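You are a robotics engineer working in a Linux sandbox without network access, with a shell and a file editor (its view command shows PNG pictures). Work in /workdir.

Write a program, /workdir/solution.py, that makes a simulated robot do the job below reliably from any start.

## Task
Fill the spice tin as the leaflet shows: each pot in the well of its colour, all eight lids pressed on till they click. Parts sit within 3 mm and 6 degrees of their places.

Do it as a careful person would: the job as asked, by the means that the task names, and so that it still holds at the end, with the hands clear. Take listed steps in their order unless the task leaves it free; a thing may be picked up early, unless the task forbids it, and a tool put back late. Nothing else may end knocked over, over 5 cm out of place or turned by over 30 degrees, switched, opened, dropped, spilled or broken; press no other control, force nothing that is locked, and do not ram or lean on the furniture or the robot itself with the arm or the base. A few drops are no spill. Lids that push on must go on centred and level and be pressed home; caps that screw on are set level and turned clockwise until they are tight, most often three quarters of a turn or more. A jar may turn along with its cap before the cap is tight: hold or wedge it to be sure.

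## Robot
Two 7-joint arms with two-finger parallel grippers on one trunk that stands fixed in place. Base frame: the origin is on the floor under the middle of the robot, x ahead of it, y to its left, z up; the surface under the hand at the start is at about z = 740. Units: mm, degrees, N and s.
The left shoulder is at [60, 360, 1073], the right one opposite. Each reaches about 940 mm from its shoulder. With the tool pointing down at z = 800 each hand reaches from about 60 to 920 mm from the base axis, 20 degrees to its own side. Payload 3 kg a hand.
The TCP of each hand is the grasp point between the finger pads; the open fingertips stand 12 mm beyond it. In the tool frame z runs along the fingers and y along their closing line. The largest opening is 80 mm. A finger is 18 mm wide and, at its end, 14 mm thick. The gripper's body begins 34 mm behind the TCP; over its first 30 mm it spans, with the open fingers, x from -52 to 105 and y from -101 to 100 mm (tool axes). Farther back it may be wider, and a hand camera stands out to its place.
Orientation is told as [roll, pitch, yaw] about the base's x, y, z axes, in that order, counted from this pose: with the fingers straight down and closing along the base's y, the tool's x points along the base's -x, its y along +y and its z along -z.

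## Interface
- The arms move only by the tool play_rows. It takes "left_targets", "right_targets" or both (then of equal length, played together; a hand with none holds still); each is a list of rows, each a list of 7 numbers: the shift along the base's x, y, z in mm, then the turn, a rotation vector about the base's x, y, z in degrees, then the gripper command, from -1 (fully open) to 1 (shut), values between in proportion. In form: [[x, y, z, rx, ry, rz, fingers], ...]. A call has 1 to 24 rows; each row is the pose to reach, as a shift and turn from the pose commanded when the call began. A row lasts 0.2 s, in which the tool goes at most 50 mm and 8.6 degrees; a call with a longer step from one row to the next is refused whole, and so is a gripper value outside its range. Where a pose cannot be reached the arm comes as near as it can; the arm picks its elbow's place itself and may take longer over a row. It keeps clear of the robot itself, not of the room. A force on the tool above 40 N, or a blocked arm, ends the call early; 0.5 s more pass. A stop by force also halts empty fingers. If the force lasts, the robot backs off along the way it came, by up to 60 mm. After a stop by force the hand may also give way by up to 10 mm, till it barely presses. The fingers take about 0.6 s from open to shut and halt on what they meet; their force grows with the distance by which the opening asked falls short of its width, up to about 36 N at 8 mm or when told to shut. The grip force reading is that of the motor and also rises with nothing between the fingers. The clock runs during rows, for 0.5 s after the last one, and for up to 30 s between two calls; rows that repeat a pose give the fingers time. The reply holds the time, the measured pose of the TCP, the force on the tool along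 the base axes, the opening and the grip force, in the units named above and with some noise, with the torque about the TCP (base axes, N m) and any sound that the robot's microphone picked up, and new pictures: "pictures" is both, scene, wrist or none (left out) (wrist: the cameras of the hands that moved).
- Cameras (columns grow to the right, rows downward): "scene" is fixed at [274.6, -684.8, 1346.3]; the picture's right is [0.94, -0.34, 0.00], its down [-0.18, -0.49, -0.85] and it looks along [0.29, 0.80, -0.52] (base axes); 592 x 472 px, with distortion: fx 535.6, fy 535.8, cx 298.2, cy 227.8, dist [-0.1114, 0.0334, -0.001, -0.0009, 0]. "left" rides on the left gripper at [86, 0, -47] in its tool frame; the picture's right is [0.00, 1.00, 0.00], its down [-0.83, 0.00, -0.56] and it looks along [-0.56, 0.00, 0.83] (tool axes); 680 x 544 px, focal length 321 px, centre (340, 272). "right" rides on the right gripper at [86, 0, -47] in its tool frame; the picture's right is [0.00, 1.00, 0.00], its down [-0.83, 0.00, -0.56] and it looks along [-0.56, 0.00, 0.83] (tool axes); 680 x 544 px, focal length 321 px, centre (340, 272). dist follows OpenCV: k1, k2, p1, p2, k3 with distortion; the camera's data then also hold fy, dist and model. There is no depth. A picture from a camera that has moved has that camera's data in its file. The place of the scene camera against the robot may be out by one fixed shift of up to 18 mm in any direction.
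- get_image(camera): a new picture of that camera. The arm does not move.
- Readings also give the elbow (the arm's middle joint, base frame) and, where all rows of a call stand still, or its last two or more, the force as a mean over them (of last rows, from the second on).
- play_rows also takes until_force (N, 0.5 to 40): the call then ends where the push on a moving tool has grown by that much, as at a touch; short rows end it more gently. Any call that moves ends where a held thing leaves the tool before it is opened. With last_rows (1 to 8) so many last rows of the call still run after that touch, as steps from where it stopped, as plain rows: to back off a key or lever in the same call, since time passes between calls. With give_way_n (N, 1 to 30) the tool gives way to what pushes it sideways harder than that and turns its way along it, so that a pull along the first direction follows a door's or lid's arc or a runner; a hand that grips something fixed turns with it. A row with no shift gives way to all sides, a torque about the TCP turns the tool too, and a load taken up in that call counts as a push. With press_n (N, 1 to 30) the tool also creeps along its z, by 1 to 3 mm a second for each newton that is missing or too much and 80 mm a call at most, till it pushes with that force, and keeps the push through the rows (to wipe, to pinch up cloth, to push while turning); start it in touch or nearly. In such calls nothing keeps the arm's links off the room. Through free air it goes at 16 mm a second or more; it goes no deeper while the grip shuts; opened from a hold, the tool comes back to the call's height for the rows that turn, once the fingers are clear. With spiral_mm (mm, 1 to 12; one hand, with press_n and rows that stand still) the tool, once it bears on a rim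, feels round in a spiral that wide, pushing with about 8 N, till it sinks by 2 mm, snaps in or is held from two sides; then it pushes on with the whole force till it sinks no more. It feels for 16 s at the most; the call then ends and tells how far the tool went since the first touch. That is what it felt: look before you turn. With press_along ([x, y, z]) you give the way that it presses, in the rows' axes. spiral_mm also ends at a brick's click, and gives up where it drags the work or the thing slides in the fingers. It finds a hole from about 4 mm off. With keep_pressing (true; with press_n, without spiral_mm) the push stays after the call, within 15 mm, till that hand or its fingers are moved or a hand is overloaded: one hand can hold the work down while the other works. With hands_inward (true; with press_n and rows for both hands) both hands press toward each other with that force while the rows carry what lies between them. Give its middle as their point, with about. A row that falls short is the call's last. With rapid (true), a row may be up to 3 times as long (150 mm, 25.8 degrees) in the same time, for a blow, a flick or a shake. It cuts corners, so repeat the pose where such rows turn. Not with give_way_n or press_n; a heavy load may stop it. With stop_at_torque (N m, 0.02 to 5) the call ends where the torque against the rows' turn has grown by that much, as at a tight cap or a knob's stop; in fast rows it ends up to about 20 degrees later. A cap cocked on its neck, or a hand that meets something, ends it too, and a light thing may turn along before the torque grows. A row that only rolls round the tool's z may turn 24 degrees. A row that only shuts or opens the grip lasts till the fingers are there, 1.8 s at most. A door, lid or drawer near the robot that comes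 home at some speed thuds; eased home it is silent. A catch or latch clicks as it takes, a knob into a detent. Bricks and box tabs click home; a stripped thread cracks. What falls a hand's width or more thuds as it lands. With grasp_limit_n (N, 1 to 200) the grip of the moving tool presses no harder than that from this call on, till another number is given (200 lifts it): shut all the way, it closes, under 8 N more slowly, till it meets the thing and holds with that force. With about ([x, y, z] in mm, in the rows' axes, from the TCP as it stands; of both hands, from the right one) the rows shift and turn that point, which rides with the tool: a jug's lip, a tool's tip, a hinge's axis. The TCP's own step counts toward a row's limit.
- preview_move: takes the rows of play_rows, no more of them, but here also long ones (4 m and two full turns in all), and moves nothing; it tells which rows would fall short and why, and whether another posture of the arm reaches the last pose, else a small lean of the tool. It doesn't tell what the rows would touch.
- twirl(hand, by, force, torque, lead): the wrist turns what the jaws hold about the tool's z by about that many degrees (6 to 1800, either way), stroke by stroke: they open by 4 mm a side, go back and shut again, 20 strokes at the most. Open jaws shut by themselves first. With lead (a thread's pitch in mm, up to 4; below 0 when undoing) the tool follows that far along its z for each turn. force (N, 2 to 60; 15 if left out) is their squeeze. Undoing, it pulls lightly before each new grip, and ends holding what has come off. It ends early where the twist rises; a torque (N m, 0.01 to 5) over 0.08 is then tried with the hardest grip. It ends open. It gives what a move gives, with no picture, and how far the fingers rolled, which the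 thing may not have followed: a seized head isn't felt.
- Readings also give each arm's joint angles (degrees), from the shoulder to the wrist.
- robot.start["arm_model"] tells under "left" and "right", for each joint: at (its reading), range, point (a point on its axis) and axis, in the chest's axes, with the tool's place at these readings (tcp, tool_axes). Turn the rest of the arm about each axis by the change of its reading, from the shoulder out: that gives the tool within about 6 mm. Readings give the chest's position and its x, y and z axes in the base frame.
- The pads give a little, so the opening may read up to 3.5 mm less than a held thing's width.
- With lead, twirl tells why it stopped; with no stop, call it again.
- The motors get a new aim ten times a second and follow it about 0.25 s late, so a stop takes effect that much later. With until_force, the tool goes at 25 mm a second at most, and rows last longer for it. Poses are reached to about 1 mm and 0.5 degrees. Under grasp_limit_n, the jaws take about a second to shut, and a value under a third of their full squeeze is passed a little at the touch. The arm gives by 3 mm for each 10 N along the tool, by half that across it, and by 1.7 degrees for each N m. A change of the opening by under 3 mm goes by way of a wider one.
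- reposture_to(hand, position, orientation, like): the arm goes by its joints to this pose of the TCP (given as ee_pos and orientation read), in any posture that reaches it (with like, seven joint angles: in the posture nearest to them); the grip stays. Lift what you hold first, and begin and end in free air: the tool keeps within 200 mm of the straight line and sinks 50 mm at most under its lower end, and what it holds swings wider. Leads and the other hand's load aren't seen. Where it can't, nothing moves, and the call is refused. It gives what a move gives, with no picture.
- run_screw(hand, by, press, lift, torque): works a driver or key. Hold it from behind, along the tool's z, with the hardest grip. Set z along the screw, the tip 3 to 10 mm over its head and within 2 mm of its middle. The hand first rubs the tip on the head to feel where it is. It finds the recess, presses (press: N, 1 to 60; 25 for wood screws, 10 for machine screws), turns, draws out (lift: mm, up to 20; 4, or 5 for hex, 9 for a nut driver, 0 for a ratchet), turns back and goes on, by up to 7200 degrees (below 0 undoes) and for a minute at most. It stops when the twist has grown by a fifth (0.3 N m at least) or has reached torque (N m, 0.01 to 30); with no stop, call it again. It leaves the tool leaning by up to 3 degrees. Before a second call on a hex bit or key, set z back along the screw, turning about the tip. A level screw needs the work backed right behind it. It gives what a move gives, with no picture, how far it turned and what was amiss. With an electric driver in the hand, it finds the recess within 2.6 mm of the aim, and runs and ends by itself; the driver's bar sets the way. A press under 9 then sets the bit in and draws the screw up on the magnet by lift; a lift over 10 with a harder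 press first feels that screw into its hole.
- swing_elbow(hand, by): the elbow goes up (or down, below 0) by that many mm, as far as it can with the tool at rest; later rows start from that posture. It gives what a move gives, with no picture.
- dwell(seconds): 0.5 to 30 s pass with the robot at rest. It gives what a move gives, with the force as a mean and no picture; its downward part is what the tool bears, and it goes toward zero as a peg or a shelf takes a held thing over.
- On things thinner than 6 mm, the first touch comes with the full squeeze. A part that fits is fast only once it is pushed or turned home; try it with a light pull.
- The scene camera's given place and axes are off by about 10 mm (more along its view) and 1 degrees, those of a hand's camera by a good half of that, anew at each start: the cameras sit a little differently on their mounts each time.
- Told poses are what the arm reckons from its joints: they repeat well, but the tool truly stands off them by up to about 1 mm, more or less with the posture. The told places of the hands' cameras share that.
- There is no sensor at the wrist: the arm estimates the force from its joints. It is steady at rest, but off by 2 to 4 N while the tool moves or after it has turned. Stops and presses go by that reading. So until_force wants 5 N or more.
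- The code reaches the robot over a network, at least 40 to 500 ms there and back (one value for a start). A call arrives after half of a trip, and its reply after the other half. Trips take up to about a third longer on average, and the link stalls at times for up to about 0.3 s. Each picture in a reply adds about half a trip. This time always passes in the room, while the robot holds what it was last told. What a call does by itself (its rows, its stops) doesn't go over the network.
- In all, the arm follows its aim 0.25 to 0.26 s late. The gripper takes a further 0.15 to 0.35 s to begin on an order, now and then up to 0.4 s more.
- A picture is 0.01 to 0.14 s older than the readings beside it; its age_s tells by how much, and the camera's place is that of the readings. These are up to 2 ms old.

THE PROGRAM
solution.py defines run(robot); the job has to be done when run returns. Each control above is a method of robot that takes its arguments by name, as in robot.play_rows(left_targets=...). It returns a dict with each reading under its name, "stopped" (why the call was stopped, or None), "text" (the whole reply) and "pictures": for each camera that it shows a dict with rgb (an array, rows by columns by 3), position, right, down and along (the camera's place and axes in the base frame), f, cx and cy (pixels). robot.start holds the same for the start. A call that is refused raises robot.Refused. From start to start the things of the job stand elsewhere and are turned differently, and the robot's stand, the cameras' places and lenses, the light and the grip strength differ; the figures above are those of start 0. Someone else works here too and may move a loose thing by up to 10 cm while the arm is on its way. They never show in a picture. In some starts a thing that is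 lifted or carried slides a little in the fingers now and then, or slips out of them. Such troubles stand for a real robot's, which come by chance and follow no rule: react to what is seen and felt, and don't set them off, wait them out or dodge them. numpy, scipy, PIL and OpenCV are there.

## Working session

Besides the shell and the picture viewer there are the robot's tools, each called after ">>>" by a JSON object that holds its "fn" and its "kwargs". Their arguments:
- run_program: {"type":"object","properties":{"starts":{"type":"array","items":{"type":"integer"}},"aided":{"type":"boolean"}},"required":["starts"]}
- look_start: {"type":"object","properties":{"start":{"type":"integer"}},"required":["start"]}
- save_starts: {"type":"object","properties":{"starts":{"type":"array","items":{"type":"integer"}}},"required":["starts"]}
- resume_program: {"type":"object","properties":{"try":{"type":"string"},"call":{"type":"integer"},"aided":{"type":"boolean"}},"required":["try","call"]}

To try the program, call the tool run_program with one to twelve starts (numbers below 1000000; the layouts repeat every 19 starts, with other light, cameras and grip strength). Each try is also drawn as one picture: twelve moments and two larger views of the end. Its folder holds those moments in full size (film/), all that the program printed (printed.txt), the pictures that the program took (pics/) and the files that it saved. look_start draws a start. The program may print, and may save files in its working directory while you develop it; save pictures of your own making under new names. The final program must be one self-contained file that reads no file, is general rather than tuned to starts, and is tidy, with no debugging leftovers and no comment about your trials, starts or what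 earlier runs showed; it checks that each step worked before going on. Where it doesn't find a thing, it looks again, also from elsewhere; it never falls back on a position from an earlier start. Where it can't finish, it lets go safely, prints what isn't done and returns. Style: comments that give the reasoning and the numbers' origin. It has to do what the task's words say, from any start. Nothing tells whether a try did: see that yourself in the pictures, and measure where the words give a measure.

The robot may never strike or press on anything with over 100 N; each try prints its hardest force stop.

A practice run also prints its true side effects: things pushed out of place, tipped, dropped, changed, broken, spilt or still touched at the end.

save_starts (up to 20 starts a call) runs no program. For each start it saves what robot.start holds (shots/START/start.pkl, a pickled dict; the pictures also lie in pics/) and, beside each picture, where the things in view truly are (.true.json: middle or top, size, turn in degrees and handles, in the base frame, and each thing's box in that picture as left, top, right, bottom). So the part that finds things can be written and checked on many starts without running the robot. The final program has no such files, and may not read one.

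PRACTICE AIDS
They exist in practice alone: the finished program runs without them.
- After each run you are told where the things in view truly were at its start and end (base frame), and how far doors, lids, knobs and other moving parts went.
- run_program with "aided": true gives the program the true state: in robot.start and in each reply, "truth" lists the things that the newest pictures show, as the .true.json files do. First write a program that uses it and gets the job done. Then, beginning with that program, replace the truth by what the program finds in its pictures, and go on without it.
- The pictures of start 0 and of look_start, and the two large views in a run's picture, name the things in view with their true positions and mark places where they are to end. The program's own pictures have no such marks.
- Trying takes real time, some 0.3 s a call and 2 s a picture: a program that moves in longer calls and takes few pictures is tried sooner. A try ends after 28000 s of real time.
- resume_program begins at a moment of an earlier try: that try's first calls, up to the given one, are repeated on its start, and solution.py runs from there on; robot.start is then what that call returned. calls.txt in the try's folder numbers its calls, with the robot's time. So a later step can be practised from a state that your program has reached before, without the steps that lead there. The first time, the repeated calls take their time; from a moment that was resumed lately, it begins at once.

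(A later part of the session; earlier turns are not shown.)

>>> {"fn": "run_program", "kwargs": {"starts": [19,20,21,22,23,24,25,26,27,28], "aided": true}}

```text
start 19: the program ran to its end; ended at 65 s after 49 calls; force stops 0; side effects: none; picture: runs/007_start19/film.png
truly, at the start (base frame, mm): round spice tin middle [735.0, 180.0, 790.0], turned -90.0 degrees; salt pot middle [591.0, 503.0, 771.0], turned 25.0 degrees; chilli pot middle [477.0, 57.0, 759.0], turned 161.0 degrees; turmeric pot middle [585.0, 259.0, 771.0], turned 87.0 degrees; mustard pot middle [661.0, 331.0, 771.0], turned 131.0 degrees; curry leaf pot middle [559.0, -243.0, 771.0], turned -158.0 degrees; dal pot middle [556.0, 601.0, 771.0], turned -78.0 degrees; cumin pot middle [643.0, 15.0, 771.0], turned -90.0 degrees; small steel measure middle [782.0, 332.0, 757.0], turned 0.0 degrees; purple measure middle [779.0, 28.0, 759.0], turned 0.0 degrees; notched inner plate middle [793.0, 586.0, 762.0], turned 37.0 degrees; pot lid middle [474.0, 356.0, 752.0], turned 172.0 degrees; pot lid middle [494.0, 269.0, 752.0], turned 3.0 degrees; pot lid middle [578.0, 373.0, 764.0], turned 99.0 degrees; pot lid middle [479.0, -34.0, 752.0], turned -112.0 degrees; pot lid middle [588.0, -154.0, 764.0], turned 3.0 degrees
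truly, at the end (base frame, mm): round spice tin middle [735.0, 180.0, 790.0], turned -90.0 degrees; salt pot middle [591.0, 503.0, 771.0], turned 25.0 degrees; chilli pot middle [477.0, 57.0, 759.0], turned 161.0 degrees; turmeric pot middle [585.0, 259.0, 771.0], turned 87.0 degrees; mustard pot middle [661.0, 331.0, 771.0], turned 131.0 degrees; curry leaf pot middle [559.0, -243.0, 771.0], turned -158.0 degrees; dal pot middle [556.0, 601.0, 771.0], turned -78.0 degrees; cumin pot middle [643.0, 15.0, 771.0], turned -90.0 degrees; small steel measure middle [782.0, 332.0, 757.0], turned 0.0 degrees; purple measure middle [779.0, 28.0, 759.0], turned 0.0 degrees; notched inner plate middle [793.0, 586.0, 762.0], turned 37.0 degrees; pot lid middle [494.0, 269.0, 752.0], turned 3.0 degrees; pot lid middle [578.0, 373.0, 764.0], turned 99.0 degrees; pot lid middle [479.0, -34.0, 752.0], turned -112.0 degrees; pot lid middle [588.0, -154.0, 764.0], turned 3.0 degrees; pot lid middle [624.0, -55.0, 764.0], turned 178.0 degrees
 14.1 [600.2, -219.6, 1000.4] [-0.1, 19.8, -0.2] F [0.5, -2.2, 1.3] gap 79.9 0.1 []
 16.2 [599.8, -110.1, 999.5] [0.1, 20.2, 0.3] F [-0.4, -1.1, 0.6] gap 79.9 0.2 []
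 18.3 [600.0, 0.3, 1000.2] [-0.2, 19.7, 0.1] F [-2.7, -1.4, -0.7] gap 79.9 0.0 []
 20.5 [689.8, 0.1, 1000.4] [0.1, 0.2, 0.1] F [-0.1, -1.2, 0.5] gap 79.9 0.0 []
 22.6 [690.5, -110.5, 1000.0] [0.0, 0.1, -0.4] F [0.5, -1.8, 1.4] gap 79.9 0.1 []
 24.8 [689.8, -220.2, 999.3] [0.1, 0.0, 0.2] F [-2.5, -1.7, 0.4] gap 79.9 0.1 []
 33.7 [599.5, 540.6, 1000.2] [0.1, 20.0, -0.1] F [-1.2, 0.2, -1.4] gap 79.6 0.1 []
 36.2 [600.5, 343.9, 999.7] [0.0, 20.0, 0.0] F [-1.1, -1.6, 0.9] gap 79.6 0.0 []
 38.7 [599.9, 150.2, 1000.3] [0.0, 20.0, 0.0] F [-0.3, -0.6, 0.8] gap 79.6 0.1 []
 40.9 [689.6, 150.1, 1000.2] [-0.4, -0.1, 0.0] F [-0.9, -0.3, 1.5] gap 79.6 0.1 []
 43.4 [690.6, 345.4, 999.9] [0.2, 0.2, -0.1] F [0.4, -0.2, -1.3] gap 79.6 0.0 []
 45.9 [689.4, 539.8, 999.9] [-0.1, -0.2, 0.2] F [-1.4, -0.5, -0.4] gap 79.6 0.1 []
 49.3 [650.0, 180.2, 949.3] [0.2, 0.2, -0.1] F [0.2, 0.3, 0.4] gap 79.6 0.1 []
 52.9 [686.3, 128.4, 950.1] [-0.1, 0.1, 69.9] F [-1.0, 2.8, 1.2] gap 79.6 0.1 []
 58.2 [686.1, 231.1, 949.0] [0.2, -0.2, -69.6] F [0.9, -3.0, -1.6] gap 79.6 0.1 []
 61.6 [626.3, 180.0, 917.2] [-0.4, -15.2, 0.1] F [0.2, 1.3, 0.9] gap 79.6 0.0 []
 64.4 [646.8, 214.1, 1027.2] [0.3, 8.3, -30.3] F [0.3, -0.6, -1.9] gap 79.6 0.0 []

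start 20: the program ran to its end; ended at 56 s after 49 calls; force stops 0; side effects: none; picture: runs/007_start20/film.png
truly, at the start (base frame, mm): round spice tin middle [685.0, 130.0, 790.0], turned -90.0 degrees; salt pot middle [484.0, 597.0, 759.0], turned -44.0 degrees; chilli pot middle [517.0, -104.0, 771.0], turned -90.0 degrees; turmeric pot middle [537.0, 265.0, 771.0], turned 21.0 degrees; mustard pot middle [431.0, 259.0, 759.0], turned 90.0 degrees; curry leaf pot middle [435.0, -107.0, 759.0], turned -73.0 degrees; dal pot middle [470.0, 461.0, 767.0], turned -147.0 degrees; cumin pot middle [593.0, -35.0, 771.0], turned -90.0 degrees; small steel measure middle [638.0, 299.0, 757.0], turned 179.0 degrees; purple measure middle [729.0, -22.0, 759.0], turned 0.0 degrees; notched inner plate middle [666.0, 437.0, 762.0], turned 95.0 degrees; pot lid middle [460.0, 350.0, 758.0], turned -172.0 degrees; pot lid middle [418.0, 87.0, 752.0], turned -33.0 degrees; pot lid middle [517.0, 130.0, 764.0], turned -90.0 degrees; pot lid middle [508.0, 0.0, 764.0], turned 99.0 degrees; pot lid middle [418.0, -20.0, 752.0], turned 15.0 degrees
truly, at the end (base frame, mm): round spice tin middle [685.0, 130.0, 790.0], turned -90.0 degrees; chilli pot middle [517.0, -104.0, 771.0], turned -90.0 degrees; turmeric pot middle [537.0, 265.0, 771.0], turned 21.0 degrees; mustard pot middle [431.0, 259.0, 759.0], turned 90.0 degrees; curry leaf pot middle [435.0, -107.0, 759.0], turned -73.0 degrees; cumin pot middle [593.0, -35.0, 771.0], turned -90.0 degrees; small steel measure middle [638.0, 299.0, 757.0], turned 179.0 degrees; purple measure middle [729.0, -22.0, 759.0], turned 0.0 degrees; notched inner plate middle [666.0, 437.0, 762.0],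 turned 95.0 degrees; pot lid middle [418.0, 87.0, 752.0], turned -33.0 degrees; pot lid middle [517.0, 130.0, 764.0], turned -90.0 degrees; pot lid middle [508.0, 0.0, 764.0], turned 99.0 degrees; pot lid middle [418.0, -20.0, 752.0], turned 15.0 degrees; pot lid middle [477.0, -264.0, 762.0], turned 169.0 degrees; pot lid middle [546.0, -354.0, 752.0], turned -71.0 degrees; big round lid middle [716.0, -198.0, 775.0], turned -99.0 degrees
 11.9 [599.9, -269.8, 999.8] [-0.4, 20.3, -0.2] F [1.3, -0.8, -1.1] gap 80.0 0.1 []
 13.7 [600.0, -134.4, 999.7] [0.1, 20.2, 0.0] F [1.0, 0.2, -0.1] gap 80.0 0.0 []
 15.6 [599.7, -0.2, 1000.8] [0.2, 19.6, 0.0] F [0.9, -0.4, -1.0] gap 80.0 0.1 []
 17.4 [690.1, -0.6, 999.6] [0.0, 0.4, -0.1] F [-0.2, -0.4, -0.7] gap 80.0 0.1 []
 19.2 [690.1, -134.3, 1000.0] [-0.2, -0.1, 0.0] F [0.7, -0.7, -0.6] gap 80.0 0.2 []
 21.2 [690.2, -271.1, 1000.6] [0.1, -0.2, 0.1] F [0.2, -0.1, -1.1] gap 80.0 0.0 []
 28.2 [600.1, 490.6, 1000.2] [-0.1, 20.3, -0.1] F [-0.7, 0.5, -0.4] gap 80.0 0.1 []
 30.4 [599.8, 294.3, 999.8] [0.0, 19.8, 0.0] F [-0.3, 0.8, 1.6] gap 80.0 0.0 []
 32.6 [599.6, 99.9, 1000.5] [0.0, 19.8, 0.0] F [-0.1, 2.1, -0.3] gap 80.0 0.1 []
 34.5 [689.9, 100.2, 999.9] [0.2, 0.3, 0.1] F [-1.2, 0.8, -0.8] gap 80.0 0.1 []
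 36.7 [690.2, 295.4, 1000.0] [0.0, 0.2, -0.1] F [-0.1, -0.2, -0.5] gap 80.0 0.1 []
 38.9 [690.2, 489.8, 1000.0] [-0.2, -0.3, 0.2] F [-0.9, -0.3, 0.1] gap 80.0 0.1 []
 42.1 [600.0, 130.0, 949.7] [0.1, 0.1, -0.1] F [-0.3, 0.9, -0.3] gap 80.0 0.1 []
 45.2 [636.9, 78.4, 949.1] [0.1, 0.0, 70.0] F [-0.9, -0.5, -0.5] gap 80.0 0.1 []
 50.2 [635.8, 181.3, 949.6] [-0.1, 0.2, -70.0] F [-0.6, 1.5, -1.0] gap 80.0 0.1 []
 53.4 [576.2, 130.1, 917.4] [0.0, -15.3, 0.0] F [1.0, 0.1, 0.1] gap 80.0 0.1 []
 55.8 [596.5, 164.0, 1026.6] [0.0, 8.0, -30.0] F [-0.5, 0.4, 0.3] gap 80.0 0.0 []

start 21: the program ran to its end; ended at 57 s after 49 calls; force stops 0; side effects: none; picture: runs/007_start21/film.png
truly, at the start (base frame, mm): round spice tin middle [685.0, 30.0, 790.0], turned -90.0 degrees; salt pot middle [510.0, 498.0, 759.0], turned 17.0 degrees; chilli pot middle [424.0, -49.0, 759.0], turned 155.0 degrees; turmeric pot middle [541.0, 322.0, 771.0], turned -43.0 degrees; mustard pot middle [439.0, 141.0, 759.0], turned -12.0 degrees; curry leaf pot middle [607.0, -200.0, 771.0], turned -91.0 degrees; dal pot middle [600.0, 499.0, 759.0], turned 162.0 degrees; cumin pot middle [433.0, -384.0, 759.0], turned 76.0 degrees; small steel measure middle [732.0, 182.0, 757.0], turned 0.0 degrees; purple measure middle [729.0, -122.0, 759.0], turned 0.0 degrees; notched inner plate middle [717.0, 342.0, 762.0], turned -90.0 degrees; pot lid middle [440.0, 60.0, 752.0], turned -115.0 degrees; pot lid middle [433.0, 303.0, 752.0], turned -29.0 degrees; pot lid middle [528.0, 59.0, 764.0], turned -136.0 degrees; pot lid middle [433.0, -180.0, 752.0], turned 139.0 degrees; pot lid middle [517.0, -126.0, 764.0], turned -90.0 degrees
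truly, at the end (base frame, mm): round spice tin middle [685.0, 30.0, 790.0], turned -90.0 degrees; salt pot middle [510.0, 498.0, 759.0], turned 17.0 degrees; chilli pot middle [424.0, -49.0, 759.0], turned 155.0 degrees; turmeric pot middle [541.0, 322.0, 771.0], turned -43.0 degrees; mustard pot middle [439.0, 141.0, 759.0], turned -12.0 degrees; curry leaf pot middle [607.0, -200.0, 771.0], turned -91.0 degrees; dal pot middle [600.0, 499.0, 759.0], turned 162.0 degrees; cumin pot middle [433.0, -384.0, 759.0], turned 76.0 degrees; small steel measure middle [732.0, 182.0, 757.0], turned 0.0 degrees; purple measure middle [729.0, -122.0, 759.0], turned 0.0 degrees; notched inner plate middle [717.0, 342.0, 762.0], turned -90.0 degrees; pot lid middle [440.0, 60.0, 752.0], turned -115.0 degrees; pot lid middle [433.0, 303.0, 752.0], turned -29.0 degrees; pot lid middle [528.0, 59.0, 764.0], turned -136.0 degrees; pot lid middle [433.0, -180.0, 752.0], turned 139.0 degrees; pot lid middle [517.0, -126.0, 764.0], turned -90.0 degrees
 12.5 [600.1, -370.2, 999.6] [0.1, 20.0, 0.0] F [1.8, -2.4, -0.9] gap 80.0 0.0 []
 14.7 [599.9, -184.7, 1000.2] [0.1, 20.0, 0.0] F [1.3, -0.8, -1.2] gap 80.0 0.1 []
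 16.9 [600.2, -0.1, 1000.3] [-0.1, 20.1, -0.2] F [1.9, 0.5, -0.3] gap 80.0 0.1 []
 18.8 [689.8, 0.1, 1000.3] [-0.3, -0.1, 0.2] F [2.0, -1.7, 0.6] gap 80.0 0.1 []
 21.0 [690.1, -185.1, 999.5] [0.0, 0.0, -0.1] F [1.1, -3.3, 0.1] gap 80.0 0.0 []
 23.2 [689.6, -370.3, 1000.2] [0.1, 0.0, 0.0] F [-1.6, -1.5, -0.9] gap 80.0 0.1 []
 29.8 [599.0, 390.4, 1000.3] [-0.1, 20.1, -0.2] F [0.3, -1.6, -1.7] gap 80.0 0.0 []
 31.9 [600.6, 224.2, 1000.1] [0.0, 20.0, -0.1] F [-0.9, -0.8, -0.1] gap 80.0 0.1 []
 34.0 [600.0, 59.9, 999.9] [0.0, 20.0, 0.1] F [0.0, 0.0, 0.1] gap 80.0 0.0 []
 35.8 [690.6, 60.7, 999.8] [-0.1, 0.1, 0.2] F [-1.3, -1.1, -0.7] gap 80.0 0.0 []
 37.9 [689.3, 225.2, 1000.5] [0.0, 0.0, 0.2] F [-1.1, -0.3, -1.2] gap 80.0 0.1 []
 39.9 [689.8, 389.9, 999.7] [0.2, -0.1, -0.2] F [-0.4, -1.3, 0.0] gap 80.0 0.0 []
 43.1 [599.7, 29.4, 949.6] [0.0, 0.1, -0.1] F [-0.7, -0.8, -1.2] gap 80.0 0.1 []
 46.4 [636.4, -20.9, 949.1] [-0.1, 0.0, 70.1] F [1.6, -0.2, 0.1] gap 80.0 0.1 []
 51.4 [636.5, 81.2, 949.7] [0.1, -0.3, -69.9] F [-2.6, -1.6, -1.6] gap 80.0 0.1 []
 54.6 [575.6, 30.2, 917.1] [0.0, -15.0, -0.4] F [0.4, -0.4, -0.8] gap 80.0 0.1 []
 57.0 [596.7, 64.0, 1026.6] [-0.1, 8.1, -29.7] F [-0.7, -1.4, -0.5] gap 80.0 0.0 []

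start 22: the program ran to its end; ended at 61 s after 49 calls; force stops 0; side effects: none; picture: runs/007_start22/film.png
truly, at the start (base frame, mm): round spice tin middle [685.0, 80.0, 790.0], turned -90.0 degrees; salt pot middle [589.0, 427.0, 771.0], turned 51.0 degrees; chilli pot middle [453.0, -156.0, 759.0], turned -26.0 degrees; turmeric pot middle [512.0, 173.0, 771.0], turned 68.0 degrees; mustard pot middle [435.0, 171.0, 759.0], turned 70.0 degrees; curry leaf pot middle [543.0, -120.0, 771.0], turned 37.0 degrees; dal pot middle [595.0, 324.0, 771.0], turned -33.0 degrees; cumin pot middle [505.0, -44.0, 771.0], turned -3.0 degrees; small steel measure middle [781.0, 285.0, 757.0], turned -60.0 degrees; purple measure middle [729.0, -72.0, 759.0], turned 0.0 degrees; notched inner plate middle [765.0, 469.0, 762.0], turned 76.0 degrees; pot lid middle [517.0, 314.0, 764.0], turned -90.0 degrees; pot lid middle [505.0, 72.0, 764.0], turned 36.0 degrees; pot lid middle [431.0, 385.0, 752.0], turned 14.0 degrees; pot lid middle [430.0, 251.0, 752.0], turned -69.0 degrees; pot lid middle [423.0, -241.0, 752.0], turned -114.0 degrees
truly, at the end (base frame, mm): round spice tin middle [685.0, 80.0, 790.0], turned -90.0 degrees; salt pot middle [589.0, 427.0, 771.0], turned 51.0 degrees; chilli pot middle [453.0, -156.0, 759.0], turned -26.0 degrees; turmeric pot middle [512.0, 173.0, 771.0], turned 68.0 degrees; mustard pot middle [435.0, 171.0, 759.0], turned 70.0 degrees; curry leaf pot middle [543.0, -120.0, 771.0], turned 37.0 degrees; dal pot middle [595.0, 324.0, 771.0], turned -33.0 degrees; cumin pot middle [505.0, -44.0, 771.0], turned -3.0 degrees; small steel measure middle [781.0, 285.0, 757.0], turned -60.0 degrees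; purple measure middle [729.0, -72.0, 759.0], turned 0.0 degrees; notched inner plate middle [765.0, 469.0, 762.0], turned 76.0 degrees; pot lid middle [517.0, 314.0, 764.0], turned -90.0 degrees; pot lid middle [505.0, 72.0, 764.0], turned 36.0 degrees; pot lid middle [431.0, 385.0, 752.0], turned 14.0 degrees; pot lid middle [430.0, 251.0, 752.0], turned -69.0 degrees; pot lid middle [423.0, -241.0, 752.0], turned -114.0 degrees
 13.3 [600.2, -320.3, 1000.1] [0.0, 20.0, 0.1] F [0.9, 0.3, -2.1] gap 79.9 0.1 []
 15.4 [599.7, -159.2, 1000.2] [0.0, 20.0, 0.1] F [0.7, 0.1, -1.5] gap 79.9 0.1 []
 17.6 [599.8, -0.5, 999.7] [0.0, 20.0, 0.1] F [-0.3, -1.0, -0.1] gap 79.9 0.0 []
 19.6 [690.5, 0.1, 1001.2] [0.3, 0.0, -0.2] F [-0.8, 0.5, 0.3] gap 79.9 0.1 []
 21.8 [689.5, -160.2, 999.3] [-0.1, 0.0, 0.0] F [0.6, -0.6, 0.4] gap 79.9 0.1 []
 24.0 [690.6, -320.3, 999.7] [0.0, 0.0, 0.0] F [-0.4, 0.3, 0.6] gap 79.9 0.1 []
 31.9 [599.7, 440.1, 999.6] [-0.1, 19.9, -0.1] F [-0.2, 0.2, 1.0] gap 79.9 0.0 []
 34.2 [600.1, 249.9, 1000.3] [0.0, 19.9, -0.1] F [-1.7, -0.8, -0.1] gap 79.9 0.1 []
 36.6 [599.7, 59.9, 999.6] [0.0, 19.9, -0.1] F [-0.1, 0.6, 0.5] gap 79.9 0.0 []
 38.5 [690.5, 60.2, 1000.8] [-0.1, 0.4, -0.1] F [-0.1, 0.7, 0.0] gap 79.9 0.0 []
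 40.9 [689.5, 250.2, 1000.1] [0.2, -0.1, 0.2] F [2.2, -0.4, 0.1] gap 79.9 0.2 []
 43.2 [690.2, 439.8, 999.4] [0.1, -0.1, 0.0] F [0.0, -0.9, -0.2] gap 79.9 0.1 []
 46.6 [599.7, 80.3, 949.9] [-0.2, 0.0, 0.2] F [0.6, 0.1, 0.1] gap 79.9 0.0 []
 49.9 [637.0, 28.3, 949.3] [-0.3, 0.1, 69.8] F [-2.0, -0.8, 2.3] gap 79.9 0.0 []
 55.1 [636.0, 131.5, 949.4] [0.3, -0.3, -69.8] F [1.3, 1.0, -3.1] gap 79.9 0.0 []
 58.5 [575.4, 79.9, 916.9] [0.3, -14.9, -0.2] F [1.2, 0.4, 0.8] gap 79.9 0.0 []
 61.1 [597.2, 114.0, 1027.4] [-0.3, 7.9, -30.0] F [0.4, 0.2, -1.3] gap 79.9 0.1 []

start 23: the program ran to its end; ended at 53 s after 49 calls; force stops 0; side effects: none; picture: runs/007_start23/film.png
truly, at the start (base frame, mm): round spice tin middle [679.0, 142.0, 790.0], turned -89.0 degrees; salt pot middle [562.0, 523.0, 771.0], turned -109.0 degrees; chilli pot middle [426.0, -35.0, 759.0], turned 1.0 degrees; turmeric pot middle [453.0, 50.0, 759.0], turned 143.0 degrees; mustard pot middle [450.0, 501.0, 759.0], turned 103.0 degrees; curry leaf pot middle [560.0, -44.0, 771.0], turned -144.0 degrees; dal pot middle [526.0, 342.0, 771.0], turned 157.0 degrees; cumin pot middle [555.0, -343.0, 759.0], turned 156.0 degrees; small steel measure middle [699.0, 283.0, 757.0], turned -3.0 degrees; purple measure middle [678.0, 2.0, 759.0], turned 178.0 degrees; notched inner plate middle [734.0, 500.0, 762.0], turned -11.0 degrees; pot lid middle [428.0, 366.0, 752.0], turned -55.0 degrees; pot lid middle [434.0, 139.0, 752.0], turned -121.0 degrees; pot lid middle [419.0, 263.0, 752.0], turned 154.0 degrees; pot lid middle [427.0, -184.0, 752.0], turned 53.0 degrees; pot lid middle [522.0, 192.0, 764.0], turned 108.0 degrees
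truly, at the end (base frame, mm): round spice tin middle [679.0, 142.0, 790.0], turned -89.0 degrees; salt pot middle [562.0, 523.0, 771.0], turned -109.0 degrees; chilli pot middle [426.0, -35.0, 759.0], turned 1.0 degrees; turmeric pot middle [453.0, 50.0, 759.0], turned 143.0 degrees; mustard pot middle [450.0, 501.0, 759.0], turned 103.0 degrees; curry leaf pot middle [560.0, -44.0, 771.0], turned -144.0 degrees; dal pot middle [526.0, 342.0, 771.0], turned 157.0 degrees; cumin pot middle [555.0, -343.0, 759.0], turned 156.0 degrees; small steel measure middle [699.0, 283.0, 757.0], turned -3.0 degrees; purple measure middle [678.0, 2.0, 759.0], turned 178.0 degrees; notched inner plate middle [734.0, 500.0, 762.0], turned -11.0 degrees; pot lid middle [428.0, 366.0, 752.0], turned -55.0 degrees; pot lid middle [434.0, 139.0, 752.0], turned -121.0 degrees; pot lid middle [419.0, 263.0, 752.0], turned 154.0 degrees; pot lid middle [427.0, -184.0, 752.0], turned 53.0 degrees; pot lid middle [522.0, 192.0, 764.0], turned 108.0 degrees
 11.5 [600.4, -257.8, 999.1] [-0.2, 20.3, -0.2] F [0.0, 0.8, -0.1] gap 79.9 0.1 []
 13.2 [600.2, -128.5, 1000.8] [-0.2, 19.7, -0.2] F [0.2, -0.2, -0.3] gap 79.9 0.0 []
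 14.8 [599.6, -0.4, 999.7] [0.1, 20.1, 0.3] F [-1.6, 0.1, 0.2] gap 79.9 0.0 []
 16.5 [690.4, -0.2, 1000.0] [0.2, 0.3, -0.2] F [-0.4, 0.1, 0.9] gap 79.9 0.1 []
 18.2 [690.2, -129.1, 1000.3] [0.0, -0.2, -0.1] F [-0.7, -1.6, 2.4] gap 79.9 0.0 []
 19.9 [689.5, -258.1, 999.9] [0.0, -0.2, 0.0] F [-0.4, 0.2, 0.7] gap 79.9 0.1 []
 26.7 [599.4, 502.0, 1000.6] [0.2, 20.0, -0.1] F [-0.3, -1.3, 1.0] gap 79.9 0.1 []
 28.8 [600.1, 306.2, 999.9] [-0.1, 20.1, -0.1] F [-0.4, -3.0, 0.3] gap 79.9 0.1 []
 30.8 [600.2, 112.1, 1000.2] [-0.1, 20.1, -0.1] F [0.5, -3.3, 0.3] gap 79.9 0.1 []
 32.5 [689.7, 112.2, 999.9] [-0.1, 0.1, -0.1] F [0.8, -3.5, -0.3] gap 79.9 0.0 []
 34.7 [689.7, 307.6, 999.8] [0.3, -0.1, 0.2] F [0.1, -1.6, 0.6] gap 79.9 0.1 []
 36.8 [690.4, 502.2, 1000.1] [-0.1, 0.0, 0.0] F [0.8, -2.0, 0.1] gap 79.9 0.1 []
 39.8 [593.6, 141.8, 949.5] [-0.1, 0.0, 0.0] F [0.5, -1.8, -0.3] gap 79.9 0.1 []
 42.9 [630.5, 90.2, 949.0] [-0.1, 0.1, 70.2] F [1.4, -1.0, -0.4] gap 79.9 0.0 []
 47.8 [630.4, 192.8, 949.6] [0.3, -0.1, -70.2] F [-1.4, -3.5, 0.1] gap 79.9 0.1 []
 50.8 [570.0, 142.4, 916.9] [-0.3, -15.2, -0.2] F [0.9, -3.2, 1.3] gap 79.9 0.0 []
 53.1 [590.3, 176.1, 1027.3] [0.3, 8.1, -29.7] F [-0.4, -2.5, 0.0] gap 79.9 0.1 []

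start 24: the program ran to its end; ended at 68 s after 49 calls; force stops 0; side effects: none; picture: runs/007_start24/film.png
truly, at the start (base frame, mm): round spice tin middle [685.0, 80.0, 790.0], turned -90.0 degrees; salt pot middle [506.0, 548.0, 759.0], turned 23.0 degrees; chilli pot middle [611.0, -65.0, 771.0], turned 5.0 degrees; turmeric pot middle [437.0, 170.0, 759.0], turned 179.0 degrees; mustard pot middle [445.0, 97.0, 759.0], turned -89.0 degrees; curry leaf pot middle [435.0, -316.0, 759.0], turned 83.0 degrees; dal pot middle [470.0, 452.0, 767.0], turned -134.0 degrees; cumin pot middle [433.0, -219.0, 759.0], turned -124.0 degrees; small steel measure middle [581.0, 342.0, 757.0], turned -173.0 degrees; purple measure middle [729.0, -72.0, 759.0], turned 0.0 degrees; notched inner plate middle [787.0, 461.0, 762.0], turned 133.0 degrees; pot lid middle [595.0, 247.0, 764.0], turned -90.0 degrees; pot lid middle [517.0, 158.0, 764.0], turned -90.0 degrees; pot lid middle [517.0, 80.0, 764.0], turned -90.0 degrees; pot lid middle [438.0, 282.0, 752.0], turned 83.0 degrees; pot lid middle [465.0, -15.0, 759.0], turned -51.0 degrees
truly, at the end (base frame, mm): round spice tin middle [685.0, 80.0, 790.0], turned -90.0 degrees; salt pot middle [506.0, 548.0, 759.0], turned 23.0 degrees; chilli pot middle [611.0, -65.0, 771.0], turned 5.0 degrees; turmeric pot middle [437.0, 170.0, 759.0], turned 179.0 degrees; mustard pot middle [445.0, 97.0, 759.0], turned -89.0 degrees; curry leaf pot middle [435.0, -316.0, 759.0], turned 83.0 degrees; dal pot middle [470.0, 452.0, 767.0], turned -134.0 degrees; cumin pot middle [433.0, -219.0, 759.0], turned -124.0 degrees; small steel measure middle [581.0, 342.0, 757.0], turned -173.0 degrees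; purple measure middle [729.0, -72.0, 759.0], turned 0.0 degrees; notched inner plate middle [787.0, 461.0, 762.0], turned 133.0 degrees; pot lid middle [595.0, 247.0, 764.0], turned -90.0 degrees; pot lid middle [517.0, 158.0, 764.0], turned -90.0 degrees; pot lid middle [517.0, 80.0, 764.0], turned -90.0 degrees; pot lid middle [438.0, 282.0, 752.0], turned 83.0 degrees; pot lid middle [465.0, -15.0, 759.0], turned -51.0 degrees
 15.2 [600.4, -319.7, 999.1] [0.3, 20.2, 0.5] F [-1.0, -0.7, 0.3] gap 80.1 0.1 []
 17.6 [599.3, -160.2, 1001.0] [-0.1, 19.7, -0.3] F [0.3, -0.7, 0.7] gap 80.1 0.1 []
 20.1 [600.4, -0.2, 999.7] [0.0, 20.2, 0.2] F [-1.5, 0.5, 0.9] gap 80.1 0.0 []
 22.3 [690.2, -0.4, 1000.2] [0.0, -0.1, 0.1] F [-0.1, -0.3, -0.6] gap 80.1 0.1 []
 24.8 [690.0, -160.1, 1000.1] [-0.1, -0.1, -0.2] F [-0.9, 0.0, -0.6] gap 80.1 0.2 []
 27.3 [690.1, -319.5, 999.5] [0.0, 0.3, -0.2] F [-0.5, 0.9, -0.8] gap 80.1 0.1 []
 35.4 [599.7, 440.5, 1000.3] [-0.1, 19.9, -0.2] F [0.9, 0.1, 0.6] gap 80.1 0.0 []
 38.0 [600.4, 249.5, 1000.2] [-0.1, 19.9, -0.2] F [0.4, 0.7, 0.7] gap 80.1 0.0 []
 40.7 [599.4, 60.1, 999.7] [0.1, 20.2, 0.2] F [0.6, 0.8, 1.0] gap 80.1 0.1 []
 42.9 [690.2, 60.6, 1000.1] [-0.1, 0.1, 0.1] F [0.2, 1.2, 0.2] gap 80.1 0.0 []
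 45.5 [690.4, 250.2, 999.8] [-0.2, 0.0, -0.1] F [0.4, 0.3, 0.3] gap 80.1 0.1 []
 48.2 [689.8, 439.5, 1000.1] [0.1, -0.3, -0.2] F [1.2, 1.1, -0.1] gap 80.1 0.1 []
 51.8 [599.6, 80.0, 949.3] [0.2, 0.0, 0.2] F [1.1, 0.4, 0.3] gap 80.1 0.0 []
 55.4 [636.6, 28.7, 949.4] [-0.1, 0.0, 69.8] F [-1.1, 1.4, -1.5] gap 80.1 0.0 []
 60.9 [636.4, 131.6, 950.4] [0.2, 0.1, -70.0] F [1.1, -1.0, 1.6] gap 80.1 0.0 []
 64.5 [576.0, 79.5, 916.3] [-0.3, -15.1, 0.1] F [1.3, 0.1, -0.2] gap 80.1 0.0 []
 67.3 [596.4, 114.0, 1027.0] [0.1, 8.1, -30.0] F [0.9, -0.7, 1.7] gap 80.1 0.0 []

start 25: the program ran to its end; ended at 64 s after 49 calls; force stops 0; side effects: none; picture: runs/007_start25/film.png
truly, at the start (base frame, mm): round spice tin middle [735.0, 180.0, 790.0], turned -90.0 degrees; salt pot middle [644.0, 330.0, 771.0], turned -53.0 degrees; chilli pot middle [596.0, -104.0, 771.0], turned 20.0 degrees; turmeric pot middle [484.0, 546.0, 759.0], turned 138.0 degrees; mustard pot middle [556.0, 422.0, 771.0], turned 90.0 degrees; curry leaf pot middle [510.0, -128.0, 765.0], turned 166.0 degrees; dal pot middle [571.0, 633.0, 765.0], turned 77.0 degrees; cumin pot middle [484.0, 125.0, 759.0], turned 92.0 degrees; small steel measure middle [771.0, 361.0, 757.0], turned -4.0 degrees; purple measure middle [685.0, 11.0, 759.0], turned -174.0 degrees; notched inner plate middle [751.0, 518.0, 762.0], turned 97.0 degrees; pot lid middle [468.0, 364.0, 752.0], turned -73.0 degrees; pot lid middle [567.0, 258.0, 764.0], turned -90.0 degrees; pot lid middle [482.0, 248.0, 752.0], turned 43.0 degrees; pot lid middle [820.0, 34.0, 764.0], turned 88.0 degrees; pot lid middle [479.0, 13.0, 752.0], turned -81.0 degrees
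truly, at the end (base frame, mm): round spice tin middle [735.0, 180.0, 790.0], turned -90.0 degrees; salt pot middle [644.0, 330.0, 771.0], turned -53.0 degrees; chilli pot middle [596.0, -104.0, 771.0], turned 20.0 degrees; turmeric pot middle [484.0, 546.0, 759.0], turned 138.0 degrees; mustard pot middle [556.0, 422.0, 771.0], turned 90.0 degrees; curry leaf pot middle [510.0, -128.0, 765.0], turned 166.0 degrees; dal pot middle [571.0, 633.0, 765.0], turned 77.0 degrees; cumin pot middle [484.0, 125.0, 759.0], turned 92.0 degrees; small steel measure middle [771.0, 361.0, 757.0], turned -4.0 degrees; purple measure middle [685.0, 11.0, 759.0], turned -174.0 degrees; notched inner plate middle [751.0, 518.0, 762.0], turned 97.0 degrees; pot lid middle [468.0, 364.0, 752.0], turned -73.0 degrees; pot lid middle [567.0, 258.0, 764.0], turned -90.0 degrees; pot lid middle [482.0, 248.0, 752.0], turned 43.0 degrees; pot lid middle [820.0, 34.0, 764.0], turned 88.0 degrees; pot lid middle [479.0, 13.0, 752.0], turned -81.0 degrees
 14.3 [599.6, -219.6, 999.3] [-0.4, 20.0, 0.1] F [-0.4, 0.6, 0.1] gap 80.0 0.0 []
 16.4 [600.2, -109.9, 1000.0] [0.0, 19.9, 0.2] F [0.2, 1.1, 0.4] gap 80.0 0.1 []
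 18.5 [600.3, -0.2, 1000.8] [0.2, 20.2, -0.2] F [-1.2, 0.5, -1.4] gap 80.0 0.1 []
 20.6 [690.3, -0.1, 1000.0] [-0.1, 0.3, -0.2] F [0.5, 0.6, -0.7] gap 80.0 0.0 []
 22.7 [689.8, -109.7, 999.9] [0.0, -0.3, 0.0] F [1.1, 0.8, 0.5] gap 80.0 0.1 []
 24.8 [689.9, -220.4, 999.8] [0.2, 0.2, 0.1] F [-1.3, 1.6, 1.0] gap 80.0 0.1 []
 33.0 [599.7, 540.5, 1000.0] [0.1, 20.1, 0.0] F [0.8, 1.4, -0.2] gap 79.8 0.0 []
 35.5 [600.2, 344.7, 1000.4] [0.1, 20.1, 0.0] F [1.1, 1.7, -0.9] gap 79.8 0.0 []
 38.0 [599.7, 150.0, 1000.2] [0.1, 20.1, -0.1] F [1.8, 1.4, -0.6] gap 79.8 0.0 []
 40.2 [689.8, 150.1, 999.9] [-0.2, -0.3, -0.1] F [-0.5, 0.8, 0.3] gap 79.8 0.1 []
 42.7 [690.4, 345.0, 999.6] [-0.2, 0.2, 0.1] F [0.8, -0.4, -0.4] gap 79.8 0.0 []
 45.2 [690.2, 540.8, 1000.1] [0.1, 0.1, 0.1] F [0.9, 1.4, -0.2] gap 79.8 0.0 []
 48.7 [649.8, 179.5, 949.9] [0.1, 0.1, 0.2] F [0.6, 0.3, -0.3] gap 79.8 0.1 []
 52.3 [686.4, 127.9, 949.5] [0.0, -0.2, 69.7] F [1.5, 3.3, 0.1] gap 79.8 0.0 []
 57.5 [686.6, 232.3, 949.4] [-0.1, 0.0, -69.9] F [0.4, -4.4, 1.3] gap 79.8 0.0 []
 61.0 [625.2, 179.2, 917.0] [0.1, -15.3, -0.2] F [2.2, 0.1, 0.7] gap 79.8 0.1 []
 63.7 [646.8, 214.4, 1027.2] [0.1, 8.3, -29.7] F [0.2, -0.4, -2.1] gap 79.8 0.0 []

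start 26: the program ran to its end; ended at 71 s after 49 calls; force stops 0; side effects: none; picture: runs/007_start26/film.png
truly, at the start (base frame, mm): round spice tin middle [685.0, 180.0, 790.0], turned -90.0 degrees; salt pot middle [425.0, 322.0, 759.0], turned 125.0 degrees; chilli pot middle [520.0, 0.0, 771.0], turned -148.0 degrees; turmeric pot middle [427.0, 534.0, 759.0], turned -98.0 degrees; mustard pot middle [518.0, 522.0, 771.0], turned 6.0 degrees; curry leaf pot middle [624.0, 20.0, 771.0], turned -151.0 degrees; dal pot middle [504.0, 376.0, 771.0], turned 112.0 degrees; cumin pot middle [424.0, 114.0, 759.0], turned -124.0 degrees; small steel measure middle [763.0, 406.0, 757.0], turned -131.0 degrees; purple measure middle [729.0, 28.0, 759.0], turned 0.0 degrees; notched inner plate middle [726.0, 583.0, 762.0], turned 12.0 degrees; pot lid middle [425.0, 452.0, 752.0], turned -164.0 degrees; pot lid middle [422.0, -67.0, 752.0], turned 28.0 degrees; pot lid middle [444.0, 209.0, 752.0], turned 148.0 degrees; pot lid middle [536.0, -140.0, 764.0], turned 142.0 degrees; pot lid middle [433.0, 25.0, 752.0], turned -76.0 degrees
truly, at the end (base frame, mm): round spice tin middle [685.0, 180.0, 790.0], turned -90.0 degrees; salt pot middle [425.0, 322.0, 759.0], turned 125.0 degrees; chilli pot middle [520.0, 0.0, 771.0], turned -148.0 degrees; turmeric pot middle [427.0, 534.0, 759.0], turned -98.0 degrees; mustard pot middle [518.0, 522.0, 771.0], turned 6.0 degrees; curry leaf pot middle [624.0, 20.0, 771.0], turned -151.0 degrees; dal pot middle [504.0, 376.0, 771.0], turned 112.0 degrees; cumin pot middle [424.0, 114.0, 759.0], turned -124.0 degrees; small steel measure middle [763.0, 406.0, 757.0], turned -131.0 degrees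; purple measure middle [729.0, 28.0, 759.0], turned 0.0 degrees; notched inner plate middle [726.0, 583.0, 762.0], turned 12.0 degrees; pot lid middle [425.0, 452.0, 752.0], turned -164.0 degrees; pot lid middle [422.0, -67.0, 752.0], turned 28.0 degrees; pot lid middle [444.0, 209.0, 752.0], turned 148.0 degrees; pot lid middle [536.0, -140.0, 764.0], turned 142.0 degrees; pot lid middle [433.0, 25.0, 752.0], turned -76.0 degrees
 16.0 [600.0, -220.1, 999.4] [0.0, 20.0, 0.2] F [-0.5, -0.1, -1.2] gap 80.1 0.1 []
 18.4 [599.9, -109.3, 1000.1] [0.0, 20.0, 0.3] F [-0.3, 1.0, 0.7] gap 80.1 0.0 []
 20.8 [600.3, -0.9, 999.5] [-0.1, 20.0, -0.5] F [1.9, -0.4, -0.7] gap 80.1 0.0 []
 23.1 [690.5, 0.7, 1001.1] [0.2, 0.3, 0.1] F [1.3, -0.2, -0.9] gap 80.1 0.0 []
 25.5 [689.4, -110.7, 999.6] [0.0, -0.2, 0.0] F [1.5, 1.8, 1.7] gap 80.1 0.1 []
 27.9 [689.7, -219.8, 1000.2] [0.0, -0.2, 0.1] F [0.6, 0.6, 1.4] gap 80.1 0.0 []
 37.0 [599.9, 539.8, 999.4] [-0.1, 20.2, -0.4] F [1.4, -1.7, -0.1] gap 79.6 0.0 []
 39.8 [599.6, 345.3, 1000.0] [-0.1, 20.2, 0.1] F [0.8, -1.7, 2.3] gap 79.6 0.1 []
 42.7 [600.2, 149.1, 1000.5] [0.0, 19.8, 0.1] F [1.5, -0.1, -0.6] gap 79.6 0.0 []
 45.2 [689.9, 150.9, 999.5] [0.2, 0.1, 0.2] F [1.2, -0.9, 0.7] gap 79.6 0.1 []
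 48.0 [689.6, 344.9, 1000.5] [0.0, -0.1, -0.2] F [1.5, 0.0, -0.6] gap 79.6 0.0 []
 50.7 [690.5, 540.2, 999.5] [0.0, -0.1, -0.2] F [2.1, 0.3, -0.4] gap 79.6 0.0 []
 54.5 [600.4, 179.6, 949.6] [-0.2, 0.2, 0.0] F [-0.2, -0.9, 0.2] gap 79.6 0.0 []
 58.3 [635.7, 128.8, 949.9] [0.2, 0.2, 70.3] F [-1.3, -3.3, 2.4] gap 79.6 0.1 []
 63.8 [636.7, 231.6, 949.1] [-0.1, 0.0, -70.0] F [1.8, 2.4, -2.2] gap 79.6 0.0 []
 67.7 [575.6, 180.2, 916.9] [0.1, -15.3, -0.3] F [1.0, 0.0, 0.9] gap 79.6 0.0 []
 70.7 [596.4, 213.3, 1027.3] [-0.1, 8.2, -29.9] F [0.0, 0.2, -0.6] gap 79.6 0.1 []

start 27: the program ran to its end; ended at 57 s after 49 calls; force stops 0; side effects: none; picture: runs/007_start27/film.png
truly, at the start (base frame, mm): round spice tin middle [722.0, -27.0, 790.0], turned -1.0 degrees; salt pot middle [482.0, 219.0, 759.0], turned 80.0 degrees; chilli pot middle [468.0, -223.0, 759.0], turned -129.0 degrees; turmeric pot middle [604.0, 167.0, 771.0], turned 2.0 degrees; mustard pot middle [572.0, 465.0, 759.0], turned -92.0 degrees; curry leaf pot middle [599.0, -190.0, 771.0], turned -61.0 degrees; dal pot middle [709.0, 147.0, 771.0], turned -98.0 degrees; cumin pot middle [587.0, -505.0, 759.0], turned -12.0 degrees; small steel measure middle [799.0, 195.0, 757.0], turned -48.0 degrees; purple measure middle [758.0, -179.0, 759.0], turned -168.0 degrees; notched inner plate middle [744.0, 408.0, 762.0], turned 150.0 degrees; pot lid middle [478.0, 311.0, 752.0], turned 168.0 degrees; pot lid middle [475.0, -30.0, 752.0], turned -2.0 degrees; pot lid middle [559.0, 48.0, 764.0], turned -172.0 degrees; pot lid middle [562.0, -35.0, 764.0], turned 121.0 degrees; pot lid middle [481.0, -129.0, 752.0], turned 146.0 degrees
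truly, at the end (base frame, mm): round spice tin middle [722.0, -27.0, 790.0], turned -1.0 degrees; salt pot middle [482.0, 219.0, 759.0], turned 80.0 degrees; chilli pot middle [468.0, -223.0, 759.0], turned -129.0 degrees; turmeric pot middle [604.0, 167.0, 771.0], turned 2.0 degrees; curry leaf pot middle [599.0, -190.0, 771.0], turned -61.0 degrees; dal pot middle [709.0, 147.0, 771.0], turned -98.0 degrees; cumin pot middle [587.0, -505.0, 759.0], turned -12.0 degrees; small steel measure middle [799.0, 195.0, 757.0], turned -48.0 degrees; purple measure middle [758.0, -179.0, 759.0], turned -168.0 degrees; notched inner plate middle [744.0, 408.0, 762.0], turned 150.0 degrees; pot lid middle [478.0, 311.0, 752.0], turned 168.0 degrees; pot lid middle [475.0, -30.0, 752.0], turned -2.0 degrees; pot lid middle [559.0, 48.0, 764.0], turned -172.0 degrees; pot lid middle [562.0, -35.0, 764.0], turned 121.0 degrees; pot lid middle [481.0, -129.0, 752.0], turned 146.0 degrees; pot lid middle [541.0, -419.0, 764.0], turned -171.0 degrees
 12.4 [600.2, -426.9, 999.8] [0.4, 20.1, 0.0] F [-1.2, 0.6, 0.9] gap 80.1 0.1 []
 14.6 [599.8, -212.7, 999.9] [-0.3, 20.1, -0.1] F [-1.8, 0.3, -0.2] gap 80.1 0.1 []
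 16.7 [600.2, -0.3, 1000.1] [0.0, 19.9, -0.1] F [-1.3, 1.0, 0.7] gap 80.1 0.1 []
 18.5 [689.6, 0.0, 1000.1] [0.0, 0.2, 0.3] F [-0.9, 2.3, -0.3] gap 80.1 0.1 []
 20.6 [689.5, -213.7, 999.7] [-0.1, -0.3, 0.0] F [-0.6, 1.2, 1.4] gap 80.1 0.1 []
 22.8 [690.6, -427.0, 999.6] [0.2, 0.2, 0.1] F [0.8, 1.7, 1.1] gap 80.1 0.1 []
 30.0 [600.2, 333.0, 999.7] [0.1, 20.1, 0.0] F [0.8, -0.9, 0.8] gap 80.1 0.1 []
 32.0 [599.5, 196.0, 1000.6] [0.1, 20.1, 0.1] F [0.9, -1.2, -0.7] gap 80.1 0.2 []
 34.0 [599.8, 60.1, 999.6] [-0.3, 20.0, -0.2] F [0.8, -0.1, 0.0] gap 80.1 0.1 []
 35.7 [690.7, 60.5, 1000.5] [0.1, 0.1, 0.0] F [-0.7, -0.3, 0.5] gap 80.1 0.0 []
 37.7 [689.7, 196.5, 999.8] [0.1, 0.1, 0.1] F [-1.5, -0.6, 0.0] gap 80.1 0.0 []
 39.6 [689.9, 332.8, 999.8] [-0.1, -0.3, -0.1] F [0.6, 0.4, 0.5] gap 80.1 0.1 []
 42.8 [636.7, -26.8, 949.6] [0.1, -0.2, 0.1] F [-1.0, -0.6, -0.2] gap 80.1 0.0 []
 45.9 [673.5, -78.8, 950.0] [0.1, 0.2, 69.9] F [1.2, -1.9, 3.4] gap 80.1 0.2 []
 50.9 [673.5, 24.6, 949.4] [0.0, -0.1, -70.0] F [-3.7, -0.3, -3.7] gap 80.1 0.0 []
 54.0 [612.9, -26.7, 916.5] [-0.1, -14.9, -0.2] F [-1.4, -0.4, 0.3] gap 80.1 0.0 []
 56.4 [633.6, 6.3, 1027.4] [0.2, 7.9, -29.7] F [-1.3, 0.5, -1.0] gap 80.1 0.0 []

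start 28: the program ran to its end; ended at 55 s after 49 calls; force stops 0; side effects: none; picture: runs/007_start28/film.png
truly, at the start (base frame, mm): round spice tin middle [735.0, 130.0, 790.0], turned -90.0 degrees; salt pot middle [643.0, 599.0, 759.0], turned -45.0 degrees; chilli pot middle [489.0, -149.0, 759.0], turned 110.0 degrees; turmeric pot middle [677.0, 414.0, 771.0], turned -117.0 degrees; mustard pot middle [490.0, 218.0, 759.0], turned 166.0 degrees; curry leaf pot middle [608.0, -127.0, 771.0], turned 134.0 degrees; dal pot middle [546.0, 536.0, 771.0], turned 83.0 degrees; cumin pot middle [483.0, -19.0, 759.0], turned -4.0 degrees; small steel measure middle [782.0, 282.0, 757.0], turned 0.0 degrees; purple measure middle [779.0, -22.0, 759.0], turned 0.0 degrees; notched inner plate middle [848.0, 478.0, 762.0], turned 74.0 degrees; pot lid middle [674.0, 296.0, 764.0], turned -26.0 degrees; pot lid middle [659.0, 494.0, 764.0], turned -164.0 degrees; pot lid middle [569.0, 215.0, 764.0], turned -20.0 degrees; pot lid middle [472.0, 357.0, 752.0], turned 136.0 degrees; pot lid middle [523.0, 68.0, 761.0], turned -126.0 degrees
truly, at the end (base frame, mm): round spice tin middle [735.0, 130.0, 790.0], turned -90.0 degrees; salt pot middle [643.0, 599.0, 759.0], turned -45.0 degrees; chilli pot middle [489.0, -149.0, 759.0], turned 110.0 degrees; turmeric pot middle [677.0, 414.0, 771.0], turned -117.0 degrees; mustard pot middle [490.0, 218.0, 759.0], turned 166.0 degrees; curry leaf pot middle [608.0, -127.0, 771.0], turned 134.0 degrees; dal pot middle [546.0, 536.0, 771.0], turned 83.0 degrees; cumin pot middle [483.0, -19.0, 759.0], turned -4.0 degrees; small steel measure middle [782.0, 282.0, 757.0], turned 0.0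 degrees; purple measure middle [779.0, -22.0, 759.0], turned 0.0 degrees; notched inner plate middle [848.0, 478.0, 762.0], turned 74.0 degrees; pot lid middle [674.0, 296.0, 764.0], turned -26.0 degrees; pot lid middle [659.0, 494.0, 764.0], turned -164.0 degrees; pot lid middle [569.0, 215.0, 764.0], turned -20.0 degrees; pot lid middle [472.0, 357.0, 752.0], turned 136.0 degrees; pot lid middle [523.0, 68.0, 761.0], turned -126.0 degrees
 12.0 [599.8, -269.6, 1000.0] [-0.1, 20.1, -0.3] F [1.2, -0.2, 0.0] gap 80.0 0.1 []
 13.7 [600.2, -134.8, 1000.3] [0.0, 20.0, 0.0] F [0.2, -0.9, -0.2] gap 80.0 0.1 []
 15.4 [599.8, -0.2, 1000.1] [0.0, 20.1, 0.0] F [0.8, -0.3, -1.1] gap 80.0 0.1 []
 17.1 [690.6, 0.1, 1000.4] [0.1, 0.0, 0.0] F [0.6, -1.0, 1.6] gap 80.0 0.1 []
 19.1 [689.9, -135.2, 999.3] [0.1, 0.0, 0.0] F [1.4, 0.1, 0.2] gap 80.0 0.0 []
 20.8 [689.5, -270.3, 1000.8] [0.0, 0.0, 0.1] F [0.1, -0.4, -0.2] gap 80.0 0.1 []
 27.8 [599.7, 490.3, 1000.4] [-0.1, 20.1, -0.3] F [1.6, 0.4, 2.0] gap 80.0 0.0 []
 29.9 [600.3, 293.6, 1000.5] [0.3, 20.0, 0.3] F [1.2, 1.0, 2.3] gap 80.0 0.0 []
 32.1 [599.9, 100.5, 999.9] [-0.2, 20.1, -0.3] F [2.2, -0.1, 1.3] gap 80.0 0.1 []
 33.9 [690.2, 100.2, 999.7] [-0.2, 0.0, 0.3] F [2.0, -0.3, 2.3] gap 80.0 0.0 []
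 36.0 [689.5, 295.3, 999.6] [-0.1, -0.1, 0.2] F [2.5, 0.8, 1.3] gap 80.0 0.1 []
 38.1 [689.8, 489.9, 1000.3] [0.2, 0.0, -0.3] F [0.8, 0.6, 2.5] gap 80.0 0.2 []
 41.3 [650.7, 129.8, 949.4] [0.2, 0.1, 0.3] F [1.5, 0.5, 3.3] gap 80.0 0.0 []
 44.4 [686.1, 78.8, 949.4] [-0.1, -0.3, 69.6] F [0.2, 1.2, 0.9] gap 80.0 0.0 []
 49.3 [685.7, 181.6, 949.9] [0.1, 0.2, -69.8] F [2.1, 0.7, 2.0] gap 80.0 0.1 []
 52.4 [626.5, 129.7, 916.4] [-0.2, -14.8, 0.0] F [1.8, -0.5, 2.2] gap 80.0 0.2 []
 54.7 [646.1, 163.8, 1027.5] [0.3, 7.9, -29.9] F [2.8, 1.1, 2.1] gap 80.0 0.1 []
```

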